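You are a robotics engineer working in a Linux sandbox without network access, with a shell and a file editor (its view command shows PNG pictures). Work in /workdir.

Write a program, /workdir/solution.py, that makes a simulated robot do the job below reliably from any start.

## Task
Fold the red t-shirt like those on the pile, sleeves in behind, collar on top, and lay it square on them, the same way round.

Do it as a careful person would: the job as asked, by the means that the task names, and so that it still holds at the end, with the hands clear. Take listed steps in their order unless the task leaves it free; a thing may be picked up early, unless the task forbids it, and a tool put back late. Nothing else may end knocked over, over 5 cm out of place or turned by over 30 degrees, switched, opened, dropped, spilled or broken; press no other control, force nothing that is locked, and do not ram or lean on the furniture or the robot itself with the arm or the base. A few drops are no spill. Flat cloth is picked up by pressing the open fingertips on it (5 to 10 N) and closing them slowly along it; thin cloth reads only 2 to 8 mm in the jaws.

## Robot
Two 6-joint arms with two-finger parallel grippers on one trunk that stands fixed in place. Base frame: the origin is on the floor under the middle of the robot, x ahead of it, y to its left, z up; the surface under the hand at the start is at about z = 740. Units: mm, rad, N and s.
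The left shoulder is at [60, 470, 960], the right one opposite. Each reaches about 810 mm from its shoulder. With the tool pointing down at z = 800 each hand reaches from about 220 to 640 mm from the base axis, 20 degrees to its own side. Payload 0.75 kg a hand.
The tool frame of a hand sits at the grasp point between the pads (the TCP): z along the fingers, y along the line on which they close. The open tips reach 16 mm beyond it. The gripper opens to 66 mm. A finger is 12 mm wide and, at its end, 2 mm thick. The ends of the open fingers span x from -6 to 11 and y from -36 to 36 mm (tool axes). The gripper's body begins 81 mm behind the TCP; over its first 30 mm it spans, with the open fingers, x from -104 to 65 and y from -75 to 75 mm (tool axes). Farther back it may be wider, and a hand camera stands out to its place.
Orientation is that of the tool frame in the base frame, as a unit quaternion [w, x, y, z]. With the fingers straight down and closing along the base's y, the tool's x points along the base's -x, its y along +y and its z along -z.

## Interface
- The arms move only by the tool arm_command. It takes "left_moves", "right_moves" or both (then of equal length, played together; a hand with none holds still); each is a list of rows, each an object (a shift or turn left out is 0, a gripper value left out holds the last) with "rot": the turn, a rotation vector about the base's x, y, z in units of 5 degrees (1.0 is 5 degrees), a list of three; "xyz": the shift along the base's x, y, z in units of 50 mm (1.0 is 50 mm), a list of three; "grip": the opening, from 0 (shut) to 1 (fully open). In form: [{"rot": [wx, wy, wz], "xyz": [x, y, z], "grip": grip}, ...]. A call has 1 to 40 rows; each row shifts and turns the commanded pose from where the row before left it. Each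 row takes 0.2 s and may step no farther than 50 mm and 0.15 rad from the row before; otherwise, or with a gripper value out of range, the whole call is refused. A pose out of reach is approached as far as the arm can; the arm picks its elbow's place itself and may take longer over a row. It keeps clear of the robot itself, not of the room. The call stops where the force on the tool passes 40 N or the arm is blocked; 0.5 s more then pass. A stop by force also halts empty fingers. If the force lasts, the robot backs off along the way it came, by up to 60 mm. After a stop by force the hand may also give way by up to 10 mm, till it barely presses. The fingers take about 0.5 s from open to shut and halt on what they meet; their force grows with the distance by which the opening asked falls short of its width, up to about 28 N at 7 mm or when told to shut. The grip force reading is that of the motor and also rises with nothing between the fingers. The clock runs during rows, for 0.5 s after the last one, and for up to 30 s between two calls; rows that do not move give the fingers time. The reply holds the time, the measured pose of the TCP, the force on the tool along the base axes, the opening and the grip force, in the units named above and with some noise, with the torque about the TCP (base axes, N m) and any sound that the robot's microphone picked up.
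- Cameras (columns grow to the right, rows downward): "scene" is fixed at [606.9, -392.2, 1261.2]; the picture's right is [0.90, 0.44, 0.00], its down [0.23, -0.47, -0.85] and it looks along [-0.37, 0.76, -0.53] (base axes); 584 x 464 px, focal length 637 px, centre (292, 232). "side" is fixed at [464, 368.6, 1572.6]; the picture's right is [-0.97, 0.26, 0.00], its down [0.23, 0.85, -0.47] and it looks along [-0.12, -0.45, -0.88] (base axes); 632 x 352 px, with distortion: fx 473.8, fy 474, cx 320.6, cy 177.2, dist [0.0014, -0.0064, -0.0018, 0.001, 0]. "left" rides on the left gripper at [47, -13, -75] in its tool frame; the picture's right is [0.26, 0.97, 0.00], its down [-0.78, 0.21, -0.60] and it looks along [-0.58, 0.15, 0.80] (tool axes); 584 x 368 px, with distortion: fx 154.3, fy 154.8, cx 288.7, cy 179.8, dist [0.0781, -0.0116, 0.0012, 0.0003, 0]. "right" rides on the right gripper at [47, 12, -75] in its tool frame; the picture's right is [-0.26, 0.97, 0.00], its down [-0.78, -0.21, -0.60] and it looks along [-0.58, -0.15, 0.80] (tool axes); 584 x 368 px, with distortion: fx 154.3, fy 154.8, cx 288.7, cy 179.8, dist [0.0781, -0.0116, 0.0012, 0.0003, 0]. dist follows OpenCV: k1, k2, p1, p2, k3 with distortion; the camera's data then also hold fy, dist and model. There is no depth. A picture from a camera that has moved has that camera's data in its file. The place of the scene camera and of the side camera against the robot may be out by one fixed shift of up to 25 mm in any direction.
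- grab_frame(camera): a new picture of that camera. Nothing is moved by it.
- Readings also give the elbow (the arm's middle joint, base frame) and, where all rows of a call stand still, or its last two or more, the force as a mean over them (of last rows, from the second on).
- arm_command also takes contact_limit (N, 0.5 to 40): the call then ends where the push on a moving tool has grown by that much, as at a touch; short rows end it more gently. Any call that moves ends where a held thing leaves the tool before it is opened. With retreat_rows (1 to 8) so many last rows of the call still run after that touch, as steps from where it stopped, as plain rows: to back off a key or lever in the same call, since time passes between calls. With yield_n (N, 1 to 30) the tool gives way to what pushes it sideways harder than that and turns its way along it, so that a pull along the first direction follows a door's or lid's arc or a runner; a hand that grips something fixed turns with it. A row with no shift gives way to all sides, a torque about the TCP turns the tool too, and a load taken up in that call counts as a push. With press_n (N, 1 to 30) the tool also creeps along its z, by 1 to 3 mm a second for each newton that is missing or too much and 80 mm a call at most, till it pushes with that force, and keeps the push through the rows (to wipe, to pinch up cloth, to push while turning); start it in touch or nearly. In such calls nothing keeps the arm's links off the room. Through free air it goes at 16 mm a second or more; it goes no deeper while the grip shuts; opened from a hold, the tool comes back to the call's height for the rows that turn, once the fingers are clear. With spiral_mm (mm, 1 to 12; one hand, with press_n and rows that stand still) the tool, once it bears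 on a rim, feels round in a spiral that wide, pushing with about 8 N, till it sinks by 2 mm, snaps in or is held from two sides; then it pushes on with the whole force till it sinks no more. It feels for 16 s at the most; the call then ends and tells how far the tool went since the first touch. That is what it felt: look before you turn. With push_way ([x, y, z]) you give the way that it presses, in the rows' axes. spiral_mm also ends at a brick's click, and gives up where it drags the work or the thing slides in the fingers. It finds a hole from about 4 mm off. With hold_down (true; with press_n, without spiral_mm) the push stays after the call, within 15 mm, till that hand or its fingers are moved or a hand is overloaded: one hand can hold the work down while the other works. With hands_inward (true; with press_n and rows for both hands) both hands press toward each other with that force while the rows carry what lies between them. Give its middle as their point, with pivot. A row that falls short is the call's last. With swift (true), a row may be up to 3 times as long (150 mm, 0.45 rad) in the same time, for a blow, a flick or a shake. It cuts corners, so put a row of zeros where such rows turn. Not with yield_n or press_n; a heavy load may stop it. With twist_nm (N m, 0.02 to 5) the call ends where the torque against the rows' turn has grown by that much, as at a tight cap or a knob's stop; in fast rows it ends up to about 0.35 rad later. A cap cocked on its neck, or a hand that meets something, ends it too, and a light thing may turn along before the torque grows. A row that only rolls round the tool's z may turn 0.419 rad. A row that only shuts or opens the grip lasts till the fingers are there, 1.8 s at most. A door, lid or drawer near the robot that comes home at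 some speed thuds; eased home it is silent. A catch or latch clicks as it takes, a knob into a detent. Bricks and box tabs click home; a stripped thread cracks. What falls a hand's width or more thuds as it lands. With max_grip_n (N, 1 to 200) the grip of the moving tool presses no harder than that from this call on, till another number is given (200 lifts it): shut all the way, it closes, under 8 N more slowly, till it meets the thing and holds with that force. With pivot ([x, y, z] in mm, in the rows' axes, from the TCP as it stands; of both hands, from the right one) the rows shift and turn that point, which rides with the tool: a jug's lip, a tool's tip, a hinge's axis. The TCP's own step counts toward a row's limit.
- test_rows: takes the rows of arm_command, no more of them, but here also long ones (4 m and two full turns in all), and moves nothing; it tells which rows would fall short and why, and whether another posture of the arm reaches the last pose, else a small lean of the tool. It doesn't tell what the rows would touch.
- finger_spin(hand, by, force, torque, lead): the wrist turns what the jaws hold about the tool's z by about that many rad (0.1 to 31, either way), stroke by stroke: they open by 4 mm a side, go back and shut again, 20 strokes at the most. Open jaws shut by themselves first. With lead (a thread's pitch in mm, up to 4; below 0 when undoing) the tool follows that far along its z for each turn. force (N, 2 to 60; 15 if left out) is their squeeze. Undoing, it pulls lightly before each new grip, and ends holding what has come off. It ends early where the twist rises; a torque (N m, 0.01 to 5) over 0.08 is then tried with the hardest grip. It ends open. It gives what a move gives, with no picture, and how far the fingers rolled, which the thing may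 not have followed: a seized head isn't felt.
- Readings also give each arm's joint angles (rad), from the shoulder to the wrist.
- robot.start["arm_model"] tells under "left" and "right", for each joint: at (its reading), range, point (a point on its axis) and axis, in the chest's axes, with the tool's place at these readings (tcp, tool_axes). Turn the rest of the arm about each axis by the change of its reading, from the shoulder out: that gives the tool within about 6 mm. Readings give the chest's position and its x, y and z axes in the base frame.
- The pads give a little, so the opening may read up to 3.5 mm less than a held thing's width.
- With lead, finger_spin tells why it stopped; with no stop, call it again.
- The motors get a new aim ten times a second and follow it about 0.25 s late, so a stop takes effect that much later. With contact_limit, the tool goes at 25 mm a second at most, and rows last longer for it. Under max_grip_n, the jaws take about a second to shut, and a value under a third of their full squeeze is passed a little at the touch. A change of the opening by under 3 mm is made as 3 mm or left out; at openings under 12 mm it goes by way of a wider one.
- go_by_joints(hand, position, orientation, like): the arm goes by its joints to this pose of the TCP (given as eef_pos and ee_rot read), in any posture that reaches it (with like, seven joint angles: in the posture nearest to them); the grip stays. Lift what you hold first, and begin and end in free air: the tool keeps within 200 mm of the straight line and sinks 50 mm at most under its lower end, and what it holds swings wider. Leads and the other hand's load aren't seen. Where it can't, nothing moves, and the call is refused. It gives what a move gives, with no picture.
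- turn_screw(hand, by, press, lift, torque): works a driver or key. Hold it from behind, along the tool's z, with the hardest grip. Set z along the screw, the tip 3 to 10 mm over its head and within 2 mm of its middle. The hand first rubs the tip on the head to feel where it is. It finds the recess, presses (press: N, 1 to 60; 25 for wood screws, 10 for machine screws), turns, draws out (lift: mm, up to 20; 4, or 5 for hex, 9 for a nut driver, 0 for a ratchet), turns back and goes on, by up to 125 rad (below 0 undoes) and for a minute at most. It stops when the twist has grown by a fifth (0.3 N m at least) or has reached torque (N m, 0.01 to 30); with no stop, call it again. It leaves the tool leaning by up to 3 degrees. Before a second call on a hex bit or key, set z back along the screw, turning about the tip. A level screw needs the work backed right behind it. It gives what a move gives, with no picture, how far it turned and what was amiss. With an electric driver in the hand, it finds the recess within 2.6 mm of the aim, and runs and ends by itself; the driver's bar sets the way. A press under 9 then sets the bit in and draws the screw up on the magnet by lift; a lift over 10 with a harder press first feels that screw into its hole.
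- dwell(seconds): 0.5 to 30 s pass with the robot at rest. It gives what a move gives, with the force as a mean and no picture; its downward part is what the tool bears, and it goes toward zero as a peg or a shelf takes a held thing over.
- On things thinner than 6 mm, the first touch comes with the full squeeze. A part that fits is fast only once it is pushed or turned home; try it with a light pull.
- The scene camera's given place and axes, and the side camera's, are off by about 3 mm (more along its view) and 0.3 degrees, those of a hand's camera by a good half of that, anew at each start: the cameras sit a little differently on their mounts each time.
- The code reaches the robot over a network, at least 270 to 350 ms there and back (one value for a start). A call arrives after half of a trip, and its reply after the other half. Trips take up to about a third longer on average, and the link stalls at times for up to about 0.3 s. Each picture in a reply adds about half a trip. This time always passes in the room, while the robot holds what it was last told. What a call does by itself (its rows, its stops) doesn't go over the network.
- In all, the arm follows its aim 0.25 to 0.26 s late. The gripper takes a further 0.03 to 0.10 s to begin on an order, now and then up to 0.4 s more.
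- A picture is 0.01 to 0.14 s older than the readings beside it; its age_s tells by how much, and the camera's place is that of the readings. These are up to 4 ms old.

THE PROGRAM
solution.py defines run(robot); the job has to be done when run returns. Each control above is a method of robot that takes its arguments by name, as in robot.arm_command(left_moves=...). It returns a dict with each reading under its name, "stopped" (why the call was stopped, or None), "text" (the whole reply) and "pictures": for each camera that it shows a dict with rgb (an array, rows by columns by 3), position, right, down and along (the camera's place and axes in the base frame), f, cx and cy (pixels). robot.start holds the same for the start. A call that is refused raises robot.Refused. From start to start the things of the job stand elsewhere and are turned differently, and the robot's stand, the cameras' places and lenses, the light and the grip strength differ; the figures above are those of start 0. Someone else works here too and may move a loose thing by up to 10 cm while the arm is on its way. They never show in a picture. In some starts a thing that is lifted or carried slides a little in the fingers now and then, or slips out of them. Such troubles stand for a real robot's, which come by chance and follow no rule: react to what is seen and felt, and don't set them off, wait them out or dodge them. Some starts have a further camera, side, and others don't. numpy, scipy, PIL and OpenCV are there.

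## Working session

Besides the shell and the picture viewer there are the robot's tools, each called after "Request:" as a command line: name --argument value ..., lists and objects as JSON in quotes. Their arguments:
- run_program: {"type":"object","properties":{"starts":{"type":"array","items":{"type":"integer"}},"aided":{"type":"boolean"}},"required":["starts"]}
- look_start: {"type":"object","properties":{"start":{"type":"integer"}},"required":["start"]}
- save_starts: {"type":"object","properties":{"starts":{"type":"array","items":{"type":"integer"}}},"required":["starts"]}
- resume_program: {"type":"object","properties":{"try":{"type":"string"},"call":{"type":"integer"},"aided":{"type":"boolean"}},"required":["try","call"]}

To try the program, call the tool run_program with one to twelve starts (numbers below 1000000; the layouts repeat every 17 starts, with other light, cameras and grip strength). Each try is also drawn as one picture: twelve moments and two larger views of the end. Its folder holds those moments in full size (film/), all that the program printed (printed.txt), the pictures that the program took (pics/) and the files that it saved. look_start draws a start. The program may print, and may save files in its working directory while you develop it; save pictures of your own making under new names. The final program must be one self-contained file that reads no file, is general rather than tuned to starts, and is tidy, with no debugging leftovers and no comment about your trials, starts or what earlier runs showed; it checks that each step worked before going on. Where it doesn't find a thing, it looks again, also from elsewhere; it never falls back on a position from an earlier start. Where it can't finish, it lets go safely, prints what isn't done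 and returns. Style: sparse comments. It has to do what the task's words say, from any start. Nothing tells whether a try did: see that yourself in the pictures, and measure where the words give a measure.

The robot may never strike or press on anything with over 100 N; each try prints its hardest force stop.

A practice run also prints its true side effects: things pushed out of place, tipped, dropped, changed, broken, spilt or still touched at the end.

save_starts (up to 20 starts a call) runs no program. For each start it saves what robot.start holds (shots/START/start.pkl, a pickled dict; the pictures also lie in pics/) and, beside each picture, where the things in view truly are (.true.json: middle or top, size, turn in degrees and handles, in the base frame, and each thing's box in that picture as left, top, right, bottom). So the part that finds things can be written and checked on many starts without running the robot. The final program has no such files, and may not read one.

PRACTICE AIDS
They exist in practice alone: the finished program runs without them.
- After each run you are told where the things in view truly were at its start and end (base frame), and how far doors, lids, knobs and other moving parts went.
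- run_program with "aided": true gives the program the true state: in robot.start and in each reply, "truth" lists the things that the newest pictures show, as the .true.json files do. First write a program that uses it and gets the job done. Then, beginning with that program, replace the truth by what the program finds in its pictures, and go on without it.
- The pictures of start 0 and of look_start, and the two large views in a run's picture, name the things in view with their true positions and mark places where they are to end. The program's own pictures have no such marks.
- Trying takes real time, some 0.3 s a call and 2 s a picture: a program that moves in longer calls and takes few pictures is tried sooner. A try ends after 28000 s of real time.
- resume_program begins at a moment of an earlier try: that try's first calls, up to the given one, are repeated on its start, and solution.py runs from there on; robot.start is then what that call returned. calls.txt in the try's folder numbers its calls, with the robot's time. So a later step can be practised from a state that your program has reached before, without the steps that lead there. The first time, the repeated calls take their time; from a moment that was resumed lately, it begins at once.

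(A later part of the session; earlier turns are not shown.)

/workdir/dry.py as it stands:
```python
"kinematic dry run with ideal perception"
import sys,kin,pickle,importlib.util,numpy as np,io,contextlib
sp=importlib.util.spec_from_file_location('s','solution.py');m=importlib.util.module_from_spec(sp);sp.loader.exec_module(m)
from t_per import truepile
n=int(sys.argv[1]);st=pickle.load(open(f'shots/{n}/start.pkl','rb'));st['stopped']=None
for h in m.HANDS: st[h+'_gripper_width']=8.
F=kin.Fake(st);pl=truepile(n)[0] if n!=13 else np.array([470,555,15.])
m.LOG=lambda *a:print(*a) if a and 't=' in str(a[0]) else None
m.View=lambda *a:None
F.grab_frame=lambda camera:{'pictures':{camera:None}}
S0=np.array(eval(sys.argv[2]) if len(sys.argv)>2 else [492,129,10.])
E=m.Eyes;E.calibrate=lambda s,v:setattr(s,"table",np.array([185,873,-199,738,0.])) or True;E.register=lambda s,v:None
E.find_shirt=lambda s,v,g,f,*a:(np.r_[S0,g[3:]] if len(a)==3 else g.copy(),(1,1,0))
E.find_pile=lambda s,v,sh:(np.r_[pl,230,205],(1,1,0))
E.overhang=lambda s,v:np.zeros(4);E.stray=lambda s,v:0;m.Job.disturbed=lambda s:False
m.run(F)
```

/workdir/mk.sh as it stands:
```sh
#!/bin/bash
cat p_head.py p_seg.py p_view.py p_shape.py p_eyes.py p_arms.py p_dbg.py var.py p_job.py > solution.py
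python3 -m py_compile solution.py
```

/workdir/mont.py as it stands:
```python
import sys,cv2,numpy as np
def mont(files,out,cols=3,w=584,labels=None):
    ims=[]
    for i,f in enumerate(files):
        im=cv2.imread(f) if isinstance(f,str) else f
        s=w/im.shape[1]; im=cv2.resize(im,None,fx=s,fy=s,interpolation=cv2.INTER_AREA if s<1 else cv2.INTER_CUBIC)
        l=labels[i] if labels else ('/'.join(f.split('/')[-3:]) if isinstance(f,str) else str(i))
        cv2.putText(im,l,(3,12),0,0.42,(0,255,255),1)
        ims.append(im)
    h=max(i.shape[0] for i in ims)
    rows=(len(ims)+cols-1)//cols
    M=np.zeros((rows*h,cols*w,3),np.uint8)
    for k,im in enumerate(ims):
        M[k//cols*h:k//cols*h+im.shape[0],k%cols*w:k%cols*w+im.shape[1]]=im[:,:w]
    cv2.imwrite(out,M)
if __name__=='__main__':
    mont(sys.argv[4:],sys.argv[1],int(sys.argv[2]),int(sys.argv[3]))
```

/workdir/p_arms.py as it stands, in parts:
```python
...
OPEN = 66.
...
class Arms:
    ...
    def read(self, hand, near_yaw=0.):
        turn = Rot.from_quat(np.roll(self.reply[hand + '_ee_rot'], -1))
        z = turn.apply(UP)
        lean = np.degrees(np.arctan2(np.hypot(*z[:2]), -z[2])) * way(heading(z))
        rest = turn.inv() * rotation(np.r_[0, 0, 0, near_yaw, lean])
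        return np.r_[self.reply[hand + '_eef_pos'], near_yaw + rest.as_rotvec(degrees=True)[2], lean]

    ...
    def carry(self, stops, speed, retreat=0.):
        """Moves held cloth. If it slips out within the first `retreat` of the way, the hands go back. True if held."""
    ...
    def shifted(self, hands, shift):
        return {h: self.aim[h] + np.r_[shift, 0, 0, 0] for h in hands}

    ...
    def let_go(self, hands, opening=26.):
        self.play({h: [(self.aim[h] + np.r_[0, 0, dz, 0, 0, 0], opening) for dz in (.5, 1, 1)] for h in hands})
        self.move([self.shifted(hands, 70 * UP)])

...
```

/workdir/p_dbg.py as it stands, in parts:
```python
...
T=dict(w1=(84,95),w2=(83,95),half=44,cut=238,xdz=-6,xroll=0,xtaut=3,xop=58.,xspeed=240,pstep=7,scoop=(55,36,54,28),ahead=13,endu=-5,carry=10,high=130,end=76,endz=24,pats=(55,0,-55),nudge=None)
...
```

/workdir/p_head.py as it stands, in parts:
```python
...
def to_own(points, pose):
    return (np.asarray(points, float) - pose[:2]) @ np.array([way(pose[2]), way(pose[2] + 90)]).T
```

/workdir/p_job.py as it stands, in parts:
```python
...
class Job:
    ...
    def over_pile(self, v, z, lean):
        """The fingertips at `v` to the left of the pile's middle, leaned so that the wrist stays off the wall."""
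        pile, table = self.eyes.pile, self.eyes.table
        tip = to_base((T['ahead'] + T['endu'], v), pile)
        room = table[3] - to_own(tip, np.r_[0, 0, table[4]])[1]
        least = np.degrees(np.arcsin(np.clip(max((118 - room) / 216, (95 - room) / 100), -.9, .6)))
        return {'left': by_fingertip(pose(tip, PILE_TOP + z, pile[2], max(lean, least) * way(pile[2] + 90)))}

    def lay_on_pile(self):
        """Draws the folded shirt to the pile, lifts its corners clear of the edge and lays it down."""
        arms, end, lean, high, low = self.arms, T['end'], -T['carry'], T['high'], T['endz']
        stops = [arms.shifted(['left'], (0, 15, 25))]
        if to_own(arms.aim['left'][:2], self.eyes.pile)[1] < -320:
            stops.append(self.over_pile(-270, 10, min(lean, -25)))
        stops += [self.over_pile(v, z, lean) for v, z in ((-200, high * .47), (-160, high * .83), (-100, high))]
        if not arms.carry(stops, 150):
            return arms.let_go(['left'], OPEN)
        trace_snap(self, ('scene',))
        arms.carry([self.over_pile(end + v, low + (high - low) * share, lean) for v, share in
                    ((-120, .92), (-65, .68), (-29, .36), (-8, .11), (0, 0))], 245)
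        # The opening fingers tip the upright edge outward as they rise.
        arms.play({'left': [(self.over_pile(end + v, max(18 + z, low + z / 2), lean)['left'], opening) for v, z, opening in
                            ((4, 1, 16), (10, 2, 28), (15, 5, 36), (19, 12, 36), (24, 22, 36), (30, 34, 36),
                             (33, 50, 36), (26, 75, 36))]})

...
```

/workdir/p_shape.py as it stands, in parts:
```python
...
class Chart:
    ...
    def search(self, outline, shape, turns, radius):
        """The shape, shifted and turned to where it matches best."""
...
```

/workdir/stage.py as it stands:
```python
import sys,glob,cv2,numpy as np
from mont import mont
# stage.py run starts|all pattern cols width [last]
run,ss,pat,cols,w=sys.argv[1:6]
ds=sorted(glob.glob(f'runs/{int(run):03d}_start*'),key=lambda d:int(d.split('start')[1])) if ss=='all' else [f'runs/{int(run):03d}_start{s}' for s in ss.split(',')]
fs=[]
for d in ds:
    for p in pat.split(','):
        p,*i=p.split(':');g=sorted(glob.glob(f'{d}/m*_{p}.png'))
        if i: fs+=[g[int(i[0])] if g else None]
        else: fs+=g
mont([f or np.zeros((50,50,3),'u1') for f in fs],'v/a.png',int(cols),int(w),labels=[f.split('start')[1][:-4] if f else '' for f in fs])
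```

```bash
cd /workdir; cat > oc.py <<'E'
import sys,re,glob,numpy as np
np.set_printoptions(suppress=True,precision=0,linewidth=220)
run=int(sys.argv[1])
for d in sorted(glob.glob(f'runs/{run:03d}_start*'),key=lambda d:int(d.split('start')[1])):
    L=open(d+'/log.txt').read().split('\n');print('==',d.split('start')[1],L[0].split('{')[-1].split('}')[0].replace("'",'').replace(' ',''));tag=None;out={};p0=None;tp=None
    for l in L:
        if 'NOT DONE' in l or ('stopped' in l and 'pinch' not in l): print('   !',l[:170])
        if "TRUTH {'name': 'folded" in l:
            t=eval(l[8:])
            if t['centre'][2]>765: tp=np.r_[t['centre'][:2],t['yaw']+90];p0=tp if p0 is None else p0
        if l.startswith('PILE'): pile=np.array(l.split('[')[1].split(']')[0].split(),float)
        if l.startswith('SHIRT'):
            fr=np.array(l.split('[')[1].split(']')[0].split(),float);tag='f'+l.split()[2]
            if tag<'f2': tag=None
        if 'trace_end' in l: tag='end';fr=tp if tp is not None else pile;ov=l[16:]
        if tag and "TRUTH {'name': 'red" in l:
            t=eval(l[8:]);a=np.radians(fr[2]);R=np.array([[np.cos(a),np.sin(a)],[-np.sin(a),np.cos(a)]])
            o=lambda c:np.c_[(np.array(c)[:,:2]-fr[:2])@R.T,np.array(c)[:,2]-740].round().astype(int)
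            c=o(t['own_corners']);b=np.array(sorted(o(t['corners']).tolist()));n=sorted(b[:2].tolist(),key=lambda q:-q[1]);f=sorted(b[2:].tolist(),key=lambda q:-q[1]);k=o([t['neck']])[0]
            s=f"hem {c[0,1]:4d}{c[1,1]:4d} slv {c[2,1]:4d}{c[3,1]:4d} near {n[0][1]:4d}{n[1][1]:5d} ={n[0][1]-n[1][1]} far {f[0][1]:4d}{f[1][1]:5d} ={f[0][1]-f[1][1]}"
            if tag!='f2': s+=f" | u near {n[0][0]} {n[1][0]} far {f[0][0]} {f[1][0]} hem {c[0,0]} {c[1,0]} neck {k[0]},{k[1]} top {t['top_z']-740:.0f} zmin {min(c[:,2].min(),b[:,2].min())}"
            if tag=='end': s+=f" pile {tp-p0 if tp is not None else ''}{ov}"
            out[tag+('2' if tag=='end' and 'end' in out else '')]=s;tag=None
    for k,s in out.items(): print('  ',k.ljust(4),s)
E
python3 oc.py 15; python3 stage.py 15 all f3:-1,end:0 6 300; cat runs/015_start*/log.txt | grep ' t=' | grep -vE '[0-9]$' | cut -c1-400 | head
```

```text
== 0 
   f2   hem   35 -17 slv   32 -46 near  101  -96 =197 far  106  -93 =199
   f3   hem   36 -23 slv   36 -27 near  100  -83 =183 far  115  -97 =212 | u near 8 5 far 223 248 hem 212 215 neck 249,5 top 45 zmin 5
   end  hem   72 -44 slv   53   6 near  101  -87 =188 far  127  -95 =222 | u near -97 -105 far 87 127 hem 92 106 neck 126,24 top 87 zmin 26 pile [0. 0. 0.] [ 7.3 18.4 -2.1 -2.7] stray 57.0
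== 1 half:35
   f2   hem    9   0 slv   38 -49 near   83  -79 =162 far  109  -82 =191
   f3   hem   21 -24 slv   39 -35 near   91  -74 =165 far  113  -93 =206 | u near 8 -5 far 232 246 hem 215 197 neck 252,9 top 42 zmin 5
   end  hem   42 -39 slv   61 -28 near   73 -113 =186 far   94  -69 =163 | u near -92 -107 far 109 121 hem 74 79 neck 108,33 top 80 zmin 44 pile [0. 0. 0.] None stray 0.0
   end2 hem   42 -39 slv   61 -28 near   73 -113 =186 far   94  -69 =163 | u near -92 -107 far 109 121 hem 74 79 neck 108,33 top 80 zmin 44 pile [0. 0. 0.] [ 0.5  5.9 -2.4 13.1] stray 0.0
== 2 half:38,xroll:12
   f2   hem   22  -5 slv   42 -68 near   80  -87 =167 far   98  -94 =192
   f3   hem   23 -41 slv   32 -49 near   96  -79 =175 far  102 -112 =214 | u near 18 -1 far 239 241 hem 213 190 neck 255,1 top 40 zmin 6
   end  hem   62 -81 slv   56 -15 near  101  -73 =174 far  118  -94 =212 | u near -94 -118 far 87 81 hem 80 67 neck 112,23 top 96 zmin 32 pile [0. 0. 0.] [-4.7  4.6  9.8  1.2] stray 0.0
== 3 half:29,w1:(80,93),w2:(79,93)
   f2   hem   38 -12 slv   53 -61 near  102  -81 =183 far   99  -90 =189
   f3   hem   39 -12 slv   53 -40 near  100  -81 =181 far   97  -97 =194 | u near 9 7 far 246 249 hem 199 191 neck 254,-3 top 41 zmin 6
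   end  hem   79 -50 slv   92 -20 near   92  -90 =182 far  120  -69 =189 | u near -67 -110 far 98 122 hem 68 64 neck 122,22 top 94 zmin 32 pile [0. 0. 0.] [ 4.3 14.3 -2.9  6. ] stray 0.0
== 4 carry:0,high:115
   f2   hem   18 -20 slv   40 -53 near   95  -99 =194 far  102  -98 =200
   f3   hem   42 -58 slv   31 -43 near   83  -94 =177 far  110 -105 =215 | u near -5 -13 far 225 231 hem 216 197 neck 239,1 top 33 zmin 3
   end  hem   49 -60 slv   44 -30 near   72 -105 =177 far  119  -93 =212 | u near -107 -116 far 94 113 hem 90 80 neck 113,19 top 83 zmin 44 pile [0. 0. 0.] [-0.1  2.5  7.4  9.1] stray 0.0
== 5 half:35,carry:0,high:115
   f2   hem   13  -8 slv   41 -40 near   88  -92 =180 far   96  -99 =195
   f3   hem   36 -11 slv   41 -43 near   93  -86 =179 far  103  -98 =201 | u near 9 5 far 233 238 hem 225 213 neck 242,4 top 43 zmin 7
   end  hem   82   3 slv   81  -4 near   91  -81 =172 far  137  -64 =201 | u near -114 -102 far 71 97 hem 81 81 neck 100,39 top 91 zmin 34 pile [0. 0. 0.] [-6.5 10.8  7.4 -8.1] stray 30.75
== 6 half:38,xroll:12,carry:0,high:115
   f2   hem   -3 -28 slv   50 -64 near   73 -102 =175 far   94  -89 =183
   f3   hem   19 -11 slv   36 -40 near   93  -89 =182 far  113 -109 =222 | u near 11 3 far 229 239 hem 212 212 neck 247,1 top 47 zmin 9
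   end  hem   42 -52 slv    8 -23 near   85 -107 =192 far  122 -122 =244 | u near -98 -117 far 80 103 hem 76 90 neck 112,14 top 81 zmin 32 pile [0. 0. 0.] None stray 0.0
   end2 hem   42 -52 slv    8 -23 near   85 -107 =192 far  122 -122 =244 | u near -98 -117 far 80 103 hem 76 90 neck 112,14 top 81 zmin 32 pile [0. 0. 0.] [-2.   5.7  2.6 10. ] stray 0.0
== 7 half:29,w1:(80,93),w2:(79,93),carry:0,high:115
   f2   hem    0  -9 slv   32 -62 near   82  -91 =173 far   87  -96 =183
   f3   hem   11 -24 slv   34 -55 near   90  -87 =177 far   88 -106 =194 | u near 6 0 far 238 230 hem 220 211 neck 239,-6 top 37 zmin 5
   end  hem   64   6 slv   81 -14 near  113  -69 =182 far  130  -66 =196 | u near -108 -101 far 96 116 hem 101 105 neck 118,38 top 93 zmin 38 pile [0. 0. 0.] [ 4.2 22.  -1.5 -7.6] stray 0.0
== 8 xroll:15,ahead:3
   f2   hem   10 -16 slv   40 -57 near   88  -91 =179 far  106 -100 =206
   f3   hem   -4  16 slv   40   1 near   97  -87 =184 far  105  -87 =192 | u near 12 17 far 232 247 hem 200 214 neck 232,11 top 48 zmin 6
   end  hem   18 -59 slv   75  -5 near  114  -84 =198 far  127 -118 =245 | u near -93 -95 far 100 74 hem 80 90 neck 119,27 top 89 zmin 14 pile [0. 0. 0.] [ 4.4 13.3 -1.9  1.8] stray 0.0
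== 9 half:35,xroll:15,ahead:3
   f2   hem   21  -9 slv   46 -40 near   87  -88 =175 far  108  -92 =200
   f3   hem   38  18 slv   41 -21 near  111  -76 =187 far  106  -87 =193 | u near 7 6 far 231 241 hem 208 213 neck 245,0 top 41 zmin 9
   end  hem   76 -52 slv   63 -16 near   93  -88 =181 far  136  -68 =204 | u near -105 -110 far 82 120 hem 76 96 neck 114,29 top 85 zmin 36 pile [0. 0. 0.] [ 2.8 21.9  2.6  2.3] stray 0.0
== 11 half:35,xtaut:-2,ahead:3,w1:(86,100),w2:(85,100)
   f2   hem   28 -12 slv   38 -44 near   94  -88 =182 far  107 -105 =212
   f3   hem   57  -6 slv   35 -26 near  100  -88 =188 far  109 -118 =227 | u near 0 -2 far 230 226 hem 207 202 neck 240,-12 top 35 zmin 3
   end  hem   80 -63 slv   60   4 near  116  -77 =193 far  127 -100 =227 | u near -109 -125 far 100 94 hem 85 70 neck 116,5 top 92 zmin 35 pile [0. 0. 0.] [ 2.3 19.6 14.8 -5.6] stray 0.0
== 12 half:35,xdz:-24,cut:230
   f2   hem   17 -29 slv   29 -54 near   88  -93 =181 far   83 -114 =197
   f3   hem   41  -9 slv   32 -22 near   96  -87 =183 far   98 -118 =216 | u near 6 4 far 234 222 hem 221 194 neck 239,-9 top 36 zmin 1
   end  hem   60 -63 slv   49 -28 near   85 -102 =187 far  116  -92 =208 | u near -98 -105 far 88 104 hem 78 66 neck 101,7 top 89 zmin 43 pile [0. 0. 0.] [-6.6  6.4 -3.3 -3.7] stray 25.25
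```

View /workdir/v/a.png

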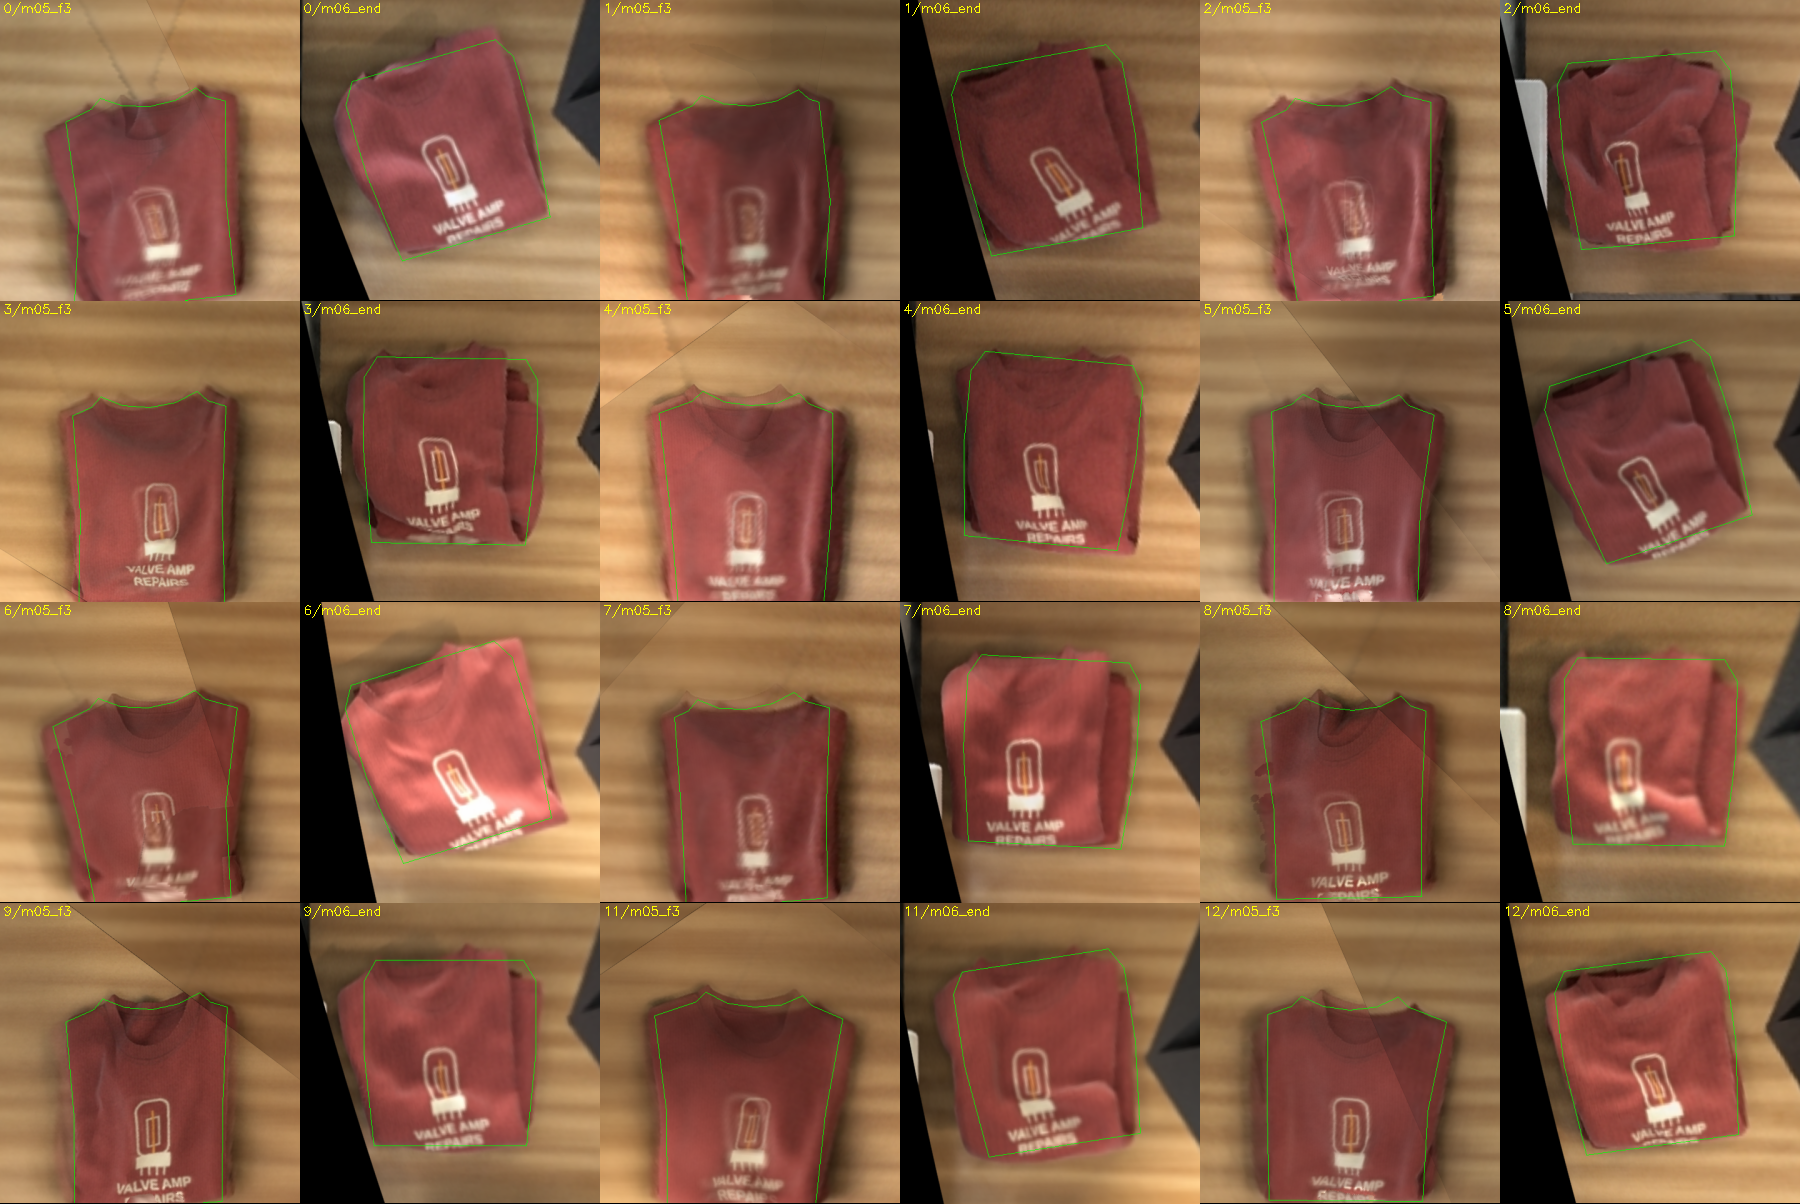

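```bash
cd /workdir && cat > sh.py <<'E'
import sys,re,subprocess,numpy as np
for run in sys.argv[1:]:
    out=subprocess.run(['python3','oc.py',run],capture_output=True,text=True).stdout.split('== ')[1:]
    for b in out:
        L=b.split('\n');s=L[0].split()[0]
        def g(t):
            l=[l for l in L if l.startswith('   '+t+' ')]
            if not l: return None
            return np.array(re.findall(r'-?\d+',l[0][7:].split('pile')[0]),int)
        a,e=g('f3'),g('end')
        if a is None or e is None: continue
        log=open(f'runs/{int(run):03d}_start{s}/log.txt').read().split('\n')
        sc=[re.search(r'l \[(.*?)\] e\[(.*?)\] Fz (\S+) w (\S+)',l) for l in log if l.startswith('  scoop')][-3:]
        f3=np.array([l for l in log if l.startswith('SHIRT look 3')][-1].split('[')[1].split(']')[0].split(),float)
        edge=f3[1]+np.radians(f3[2])*(float(sc[0][1].split()[0])-f3[0])+f3[5]
        d=e-a;nk=d[17]
        print(run,s.rjust(2),'neck',f'{e[17]:3d} rel. to neck: hem {d[0]-nk:4d}{d[1]-nk:4d} slv {d[2]-nk:4d}{d[3]-nk:4d} near {d[4]-nk:4d}{d[5]-nk:4d} far {d[7]-nk:4d}{d[8]-nk:4d} |',' '.join(f"d{edge-float(m[1].split()[1]):.0f},z{float(m[1].split()[2])-740:.0f},F{float(m[3]):.0f}" for m in sc),'w',sc[-1][4],L[0].split(' ',1)[1][:60])
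E
python3 sh.py 13 15
```

```text
13  0 neck  -7 rel. to neck: hem    6 -95 slv -118  17 near   10 -12 far  -68 -47 | d-11,z45,F4 d24,z43,F5 d33,z36,F2 w 5.9 nudge:(0,-20)
13  1 neck   6 rel. to neck: hem   20 -29 slv   20 -13 near  -27 -32 far   11   6 | d-6,z36,F2 d49,z30,F2 d54,z27,F2 w 8.8 scoop:(55,45,68,25),end:58,nudge:(20,0)
13  2 neck -25 rel. to neck: hem   21  -9 slv    3  23 near   27  21 far   21   3 | d-27,z44,F3 d22,z35,F10 d19,z31,F-2 w 6.4 scoop:(55,40,52,34),end:70,pats:(55,0,-55)
13  3 neck -17 rel. to neck: hem  -16 -15 slv   -5   4 near   -2  -6 far  -15  -2 | d-27,z45,F2 d20,z39,F2 d26,z39,F1 w 6.1 scoop:(60,36,58,32),end:68,nudge:(0,20)
13  4 neck   3 rel. to neck: hem  -27 -43 slv  -19  -4 near  -13 -17 far   -5 -21 | d-15,z48,F3 d19,z31,F11 d30,z25,F2 w 8.3 carry:0,pats:(55,0,-55)
13  5 neck  -2 rel. to neck: hem   11   0 slv    2  37 near    8   6 far   11  -3 | d-27,z42,F3 d25,z33,F12 d34,z28,F1 w 6.3 scoop:(55,45,68,25),end:58,carry:0
13  6 neck  14 rel. to neck: hem    1 -37 slv  -28  -2 near  -18 -29 far    3 -30 | d-13,z41,F2 d26,z32,F2 d31,z25,F3 w 5.9 high:125,nudge:(-20,0)
13  7 neck  -6 rel. to neck: hem    2 -33 slv   -8  10 near   -5 -10 far    9 -10 | d-11,z46,F3 d39,z40,F8 d50,z38,F2 w 7.4 scoop:(55,45,68,25),end:58,high:125,pats:(55,0,-55)
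13  8 neck   6 rel. to neck: hem  -14 -33 slv  -21  -9 near   -8 -19 far   -9 -18 | d-21,z50,F2 d15,z43,F10 d24,z35,F2 w 7.0 carry:30,xspeed:200
13  9 neck   6 rel. to neck: hem   -1 -17 slv  -18 -11 near  -24 -36 far   -7 -16 | d-10,z43,F3 d41,z41,F3 d36,z38,F-3 w 7.0 scoop:(55,40,52,34),end:70,high:125,carry:0,xspeed:310
13 11 neck -11 rel. to neck: hem    8 -68 slv  -92  -1 near    5  -1 far   21  -8 | d-14,z51,F2 d32,z42,F2 d38,z45,F2 w 7.2 scoop:(60,36,58,32),end:68,high:170,prows:20
13 12 neck   5 rel. to neck: hem   -4 -51 slv   -4  -9 near  -22 -21 far   -9 -19 | d-9,z40,F2 d45,z30,F6 d52,z26,F2 w 7.8 scoop:(55,45,68,25),end:58,carry:30,prows:7
15  0 neck  24 rel. to neck: hem   17 -40 slv   -2  14 near  -18 -23 far   -7 -17 | d-8,z43,F12 d39,z45,F3 d42,z40,F1 w 7.3 
15  1 neck  33 rel. to neck: hem   -3 -39 slv   -2 -17 near  -42 -63 far  -43   0 | d-9,z38,F3 d37,z32,F5 d40,z29,F-0 w 8.6 half:35
15  2 neck  23 rel. to neck: hem   17 -62 slv    2  12 near  -17 -16 far   -6  -4 | d-10,z41,F3 d34,z36,F7 d42,z34,F-0 w 7.8 half:38,xroll:12
15  3 neck  22 rel. to neck: hem   15 -63 slv   14  -5 near  -33 -34 far   -2   3 | d-6,z40,F2 d40,z37,F1 d42,z37,F0 w 8.7 half:29,w1:(80,93),w2:(79,93)
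15  4 neck  19 rel. to neck: hem  -11 -20 slv   -5  -5 near  -29 -29 far   -9  -6 | d-10,z42,F2 d35,z31,F6 d40,z30,F-0 w 8.3 carry:0,high:115
15  5 neck  39 rel. to neck: hem   11 -21 slv    5   4 near  -37 -30 far   -1  -1 | d-7,z41,F4 d36,z33,F8 d44,z28,F-0 w 8.7 half:35,carry:0,high:115
15  6 neck  14 rel. to neck: hem   10 -54 slv  -41   4 near  -21 -31 far   -4 -26 | d-12,z43,F3 d35,z33,F3 d37,z34,F-0 w 7.7 half:38,xroll:12,carry:0,high:115
15  7 neck  38 rel. to neck: hem    9 -14 slv    3  -3 near  -21 -26 far   -2  -4 | d-5,z41,F2 d41,z40,F5 d44,z38,F1 w 8.2 half:29,w1:(80,93),w2:(79,93),carry:0,high:115
15  8 neck  27 rel. to neck: hem    6 -91 slv   19 -22 near    1 -13 far    6 -47 | d-9,z42,F14 d39,z45,F3 d42,z40,F2 w 8.2 xroll:15,ahead:3
15  9 neck  29 rel. to neck: hem    9 -99 slv   -7 -24 near  -47 -41 far    1 -10 | d-7,z40,F6 d39,z40,F4 d43,z40,F2 w 9.0 half:35,xroll:15,ahead:3
15 11 neck   5 rel. to neck: hem    6 -74 slv    8  13 near   -1  -6 far    1   1 | d-10,z42,F6 d36,z42,F4 d43,z40,F2 w 8.3 half:35,xtaut:-2,ahead:3,w1:(86,100),w2:(85,100)
15 12 neck   7 rel. to neck: hem    3 -70 slv    1 -22 near  -27 -31 far    2  10 | d-7,z38,F2 d36,z29,F6 d45,z30,F-0 w 8.7 half:35,xdz:-24,cut:230
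```

```bash
cd /workdir && for s in 0 1 2 3 4 5 6 7 8 9 11 12; do echo $s $(grep -E '^  (pinch|fold_across)' runs/015_start$s/log.txt | awk '{n=$1; s=""; for(i=1;i<=NF;i++) if($i=="w") s=s "/" $(i+1); if(s !~ /4[56]\.|5[78]\.|6[56]\./) printf "%s%s ", substr(n,length(n)-1), s}') $(grep 'SHIRT look 3' runs/015_start$s/log.txt | cut -c13-85); done
python3 - <<'E'
s=open('p_job.py').read()
a=s.index("        arms, end, lean, high, low =");b=s.index("        # The opening fingers tip")
s=s[:a]+'''        arms, lean, high, low = self.arms, -T['carry'], T['high'], T['endz']
        end = (self.shirt[5] + self.shirt[8]) / 2 - T['grip']
        stops = [arms.shifted(['left'], (0, 15, 25))]
        if to_own(arms.aim['left'][:2], self.eyes.pile)[1] < -320:
            stops.append(self.over_pile(-270, 10, min(lean, -25)))
        stops += [self.over_pile(v, high * share, lean) for v, share in ((-190, .45), (-115, .85), (-60, 1))]
        stops += [self.over_pile(end + v, low + (high - low) * share, lean) for v, share in
                  ((-62, .82), (-30, .47), (-8, .13), (0, 0))]
        if not arms.carry(stops, T['cspeed']):
            return arms.let_go(['left'], OPEN)
'''+s[b:]
open('p_job.py','w').write(s)
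s=open('p_dbg.py').read()
a=s.index('T=dict(');b=s.index('\n',a)
s=s[:a]+"T=dict(w1=(84,97),w2=(82,97),half=31,cut=240,xdz=-6,xroll=0,xtaut=3,xop=58.,xspeed=240,pstep=7,scoop=(55,34,52,26),ahead=2,endu=-8,carry=0,high=105,grip=42,cspeed=230,endz=24,pats=(55,0,-55),nudge=None)"+s[b:]
open('p_dbg.py','w').write(s)
E
cat > var.py <<'E'



WB=dict(w1=(89,101),w2=(87,101),half=35);WC=dict(w1=(89,101),w2=(87,101),half=29)
VAR={0:dict(high=85),1:dict(high=105),2:dict(high=125),3:dict(high=65),
     4:dict(WB,high=85,carry=-12),5:dict(WB,high=105,carry=-12),6:dict(WB,high=125),7:dict(WB,high=85),
     8:dict(WC,high=105),9:dict(WC,high=85,carry=15),11:dict(WC,high=105,carry=15),12:dict(high=95,cspeed=140)}


E
./mk.sh; for s in 0 2 4 5 9; do echo == $s; python3 dry.py $s 2>&1 | grep -B1 -E 'lay_on|scoop' | grep rows | cut -c1-200; done
```

```text
0 ch/4.0/3.3 ch/3.0/3.3 ch/7.3/5.0 ss/6.6/4.6 [268.4 26.8 6.3 239.7 116.7 98.3 102. 78.1 78.7 91.3] [0.99, 0.9
1 ch/3.0/3.4 ch/3.0/3.4 ch/7.6/7.0 ss/7.0/6.4 [270.4 30.6 3.4 236.9 89.5 95.8 110.7 72.9 88.4 82.3] [0.99, 0.9
2 ch/3.4/2.8 ch/3.1/3.6 ch/7.3/7.0 ss/6.7/6.2 [271.9 32.2 6.9 236.1 84.5 87.5 101.4 78.8 89.4 103.1] [1.0, 1.0,
3 ch/3.4/3.0 ch/3.0/3.4 ch/4.9/7.2 ss/4.6/6.5 [272.9 32.6 3.2 238.5 98. 90.2 93. 77.1 80.3 91.3] [1.0, 1.0,
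4 ch/5.4/6.1 ch/6.5/3.2 ch/6.8/7.2 ss/6.1/6.5 [282.1 43.8 -1.2 233.1 82.6 93.6 110.1 92.1 99.5 98.6] [0.99, 0.9
5 ch/5.2/4.3 ch/3.3/3.1 ch/10.7/9.9 ch/6.3/7.0 ss/5.1/6.6 [276.8 43. -0.7 243.3 89. 89. 95.2 83.5 84.5 100.3] [0.99, 0.9
6 ch/3.1/3.1 ch/4.2/3.1 ch/7.7/7.0 ss/6.6/6.3 [272. 30.8 4.9 240.5 82.8 94.9 115.2 80.1 83.7 106.9] [0.99, 1.0
7 ch/6.2/6.6 ch/3.1/3.1 ch/3.1/3.1 ch/7.0/6.6 ss/6.2/6.2 [277.5 33.7 4.8 242.4 92.5 88. 87.3 77.7 86.1 99. ] [0.98, 0.9
8 ch/3.1/2.7 ch/4.3/4.7 ch/6.6/7.0 ss/6.2/6.2 [262.4 33.3 1.1 251.1 95.6 97.1 110.9 78.3 80.3 87.2] [0.99, 0.9
9 ch/6.0/7.3 ch/5.8/7.0 ch/11.8/11.8 ch/6.8/5.5 ch/6.8/5.5 ss/6.3/5.4 [277.3 23.6 3.8 240.3 108.7 102.3 104.2 68.9 77.2 90.1] [0.98, 0.9
11 ch/3.2/5.9 ch/3.4/3.2 ch/6.5/5.9 ss/4.3/5.8 [283.6 34. -2. 234.1 95.9 100.7 119. 82.1 89.9 107.3] [0.98, 1.0
12 ch/3.3/3.3 ch/3.0/3.3 ch/6.6/6.3 ch/6.6/5.4 ss/6.3/5.1 [273. 36.3 -0.5 247.1 95.1 97.8 98.2 89.3 94.7 116.2] [0.98, 0.9
== 0
   [left] rows 4 ikerr 0.0 dq 0.10 clear 23 reach 387 q4 1.47..1.62 q5 0.82..0.83 q6 -0.93..-0.71 
   [left] rows 15 ikerr 0.0 dq 0.01 clear 23 reach 408 q4 1.62..1.65 q5 0.77..0.83 q6 -0.93..-0.86 
   [left] rows 8 ikerr 0.0 dq 0.00 clear 22 reach 409 q4 1.65..1.66 q5 0.77..0.77 q6 -0.86..-0.85 
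   [left] rows 17 ikerr 0.0 dq 0.21 clear 32 reach 475 q4 0.00..1.63 q5 0.73..1.08 q6 -0.84..0.54 
   [left] rows 8 ikerr 0.0 dq 0.07 clear 16 reach 423 q4 -0.01..0.00 q5 0.88..1.08 q6 -0.06..-0.00 
== 2
   [left] rows 4 ikerr 0.0 dq 0.10 clear 23 reach 387 q4 1.47..1.62 q5 0.82..0.83 q6 -0.93..-0.71 
   [left] rows 15 ikerr 0.0 dq 0.01 clear 23 reach 408 q4 1.62..1.65 q5 0.77..0.83 q6 -0.93..-0.86 
   [left] rows 8 ikerr 0.0 dq 0.00 clear 22 reach 409 q4 1.65..1.66 q5 0.77..0.77 q6 -0.86..-0.85 
   [left] rows 17 ikerr 0.0 dq 0.26 clear 30 reach 404 q4 -0.05..1.63 q5 0.65..1.07 q6 -0.84..0.30 
   [left] rows 8 ikerr 0.0 dq 0.09 clear 13 reach 362 q4 -0.24..-0.08 q5 0.75..0.95 q6 -0.28..-0.18 
== 4
   [left] rows 4 ikerr 0.0 dq 0.10 clear 23 reach 385 q4 1.47..1.62 q5 0.83..0.84 q6 -0.94..-0.72 
   [left] rows 15 ikerr 0.0 dq 0.01 clear 23 reach 406 q4 1.62..1.65 q5 0.78..0.83 q6 -0.94..-0.87 
   [left] rows 8 ikerr 0.0 dq 0.00 clear 22 reach 407 q4 1.65..1.65 q5 0.77..0.78 q6 -0.87..-0.86 
   [left] rows 18 ikerr 0.0 dq 0.22 clear 31 reach 402 q4 -0.29..1.63 q5 0.71..0.97 q6 -0.85..0.48 
   [left] rows 8 ikerr 0.0 dq 0.07 clear 33 reach 396 q4 -0.29..-0.24 q5 0.75..0.96 q6 -0.27..-0.14 
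== 5
   [left] rows 4 ikerr 0.0 dq 0.10 clear 23 reach 385 q4 1.47..1.62 q5 0.83..0.84 q6 -0.94..-0.72 
   [left] rows 15 ikerr 0.0 dq 0.01 clear 23 reach 406 q4 1.62..1.65 q5 0.78..0.83 q6 -0.94..-0.87 
   [left] rows 8 ikerr 0.0 dq 0.00 clear 22 reach 407 q4 1.65..1.65 q5 0.77..0.78 q6 -0.87..-0.86 
   [left] rows 20 ikerr 0.0 dq 0.20 clear 31 reach 538 q4 -0.25..1.63 q5 0.76..1.36 q6 -0.85..0.63 
   [left] rows 8 ikerr 0.0 dq 0.07 clear 22 reach 459 q4 -0.25..-0.23 q5 0.99..1.16 q6 0.18..0.28 
== 9
   [left] rows 4 ikerr 0.0 dq 0.10 clear 23 reach 385 q4 1.47..1.62 q5 0.83..0.84 q6 -0.94..-0.72 
   [left] rows 15 ikerr 0.0 dq 0.01 clear 23 reach 406 q4 1.62..1.65 q5 0.78..0.83 q6 -0.94..-0.87 
   [left] rows 8 ikerr 0.0 dq 0.00 clear 22 reach 407 q4 1.65..1.65 q5 0.77..0.78 q6 -0.87..-0.86 
   [left] rows 15 ikerr 0.0 dq 0.22 clear 31 reach 402 q4 0.05..1.63 q5 0.67..1.04 q6 -0.85..-0.13 
   [left] rows 8 ikerr 0.0 dq 0.09 clear 31 reach 377 q4 -0.13..0.03 q5 0.79..0.98 q6 -0.44..-0.34 
```

```bash
cd /workdir && cat var.py && wc -l solution.py && ls runs | tail -5
```

```text
WB=dict(w1=(89,101),w2=(87,101),half=35);WC=dict(w1=(89,101),w2=(87,101),half=29)
VAR={0:dict(high=85),1:dict(high=105),2:dict(high=125),3:dict(high=65),
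     4:dict(WB,high=85,carry=-12),5:dict(WB,high=105,carry=-12),6:dict(WB,high=125),7:dict(WB,high=85),
     8:dict(WC,high=105),9:dict(WC,high=85,carry=15),11:dict(WC,high=105,carry=15),12:dict(high=95,cspeed=140)}


915 solution.py
015_start5
015_start6
015_start7
015_start8
015_start9
```

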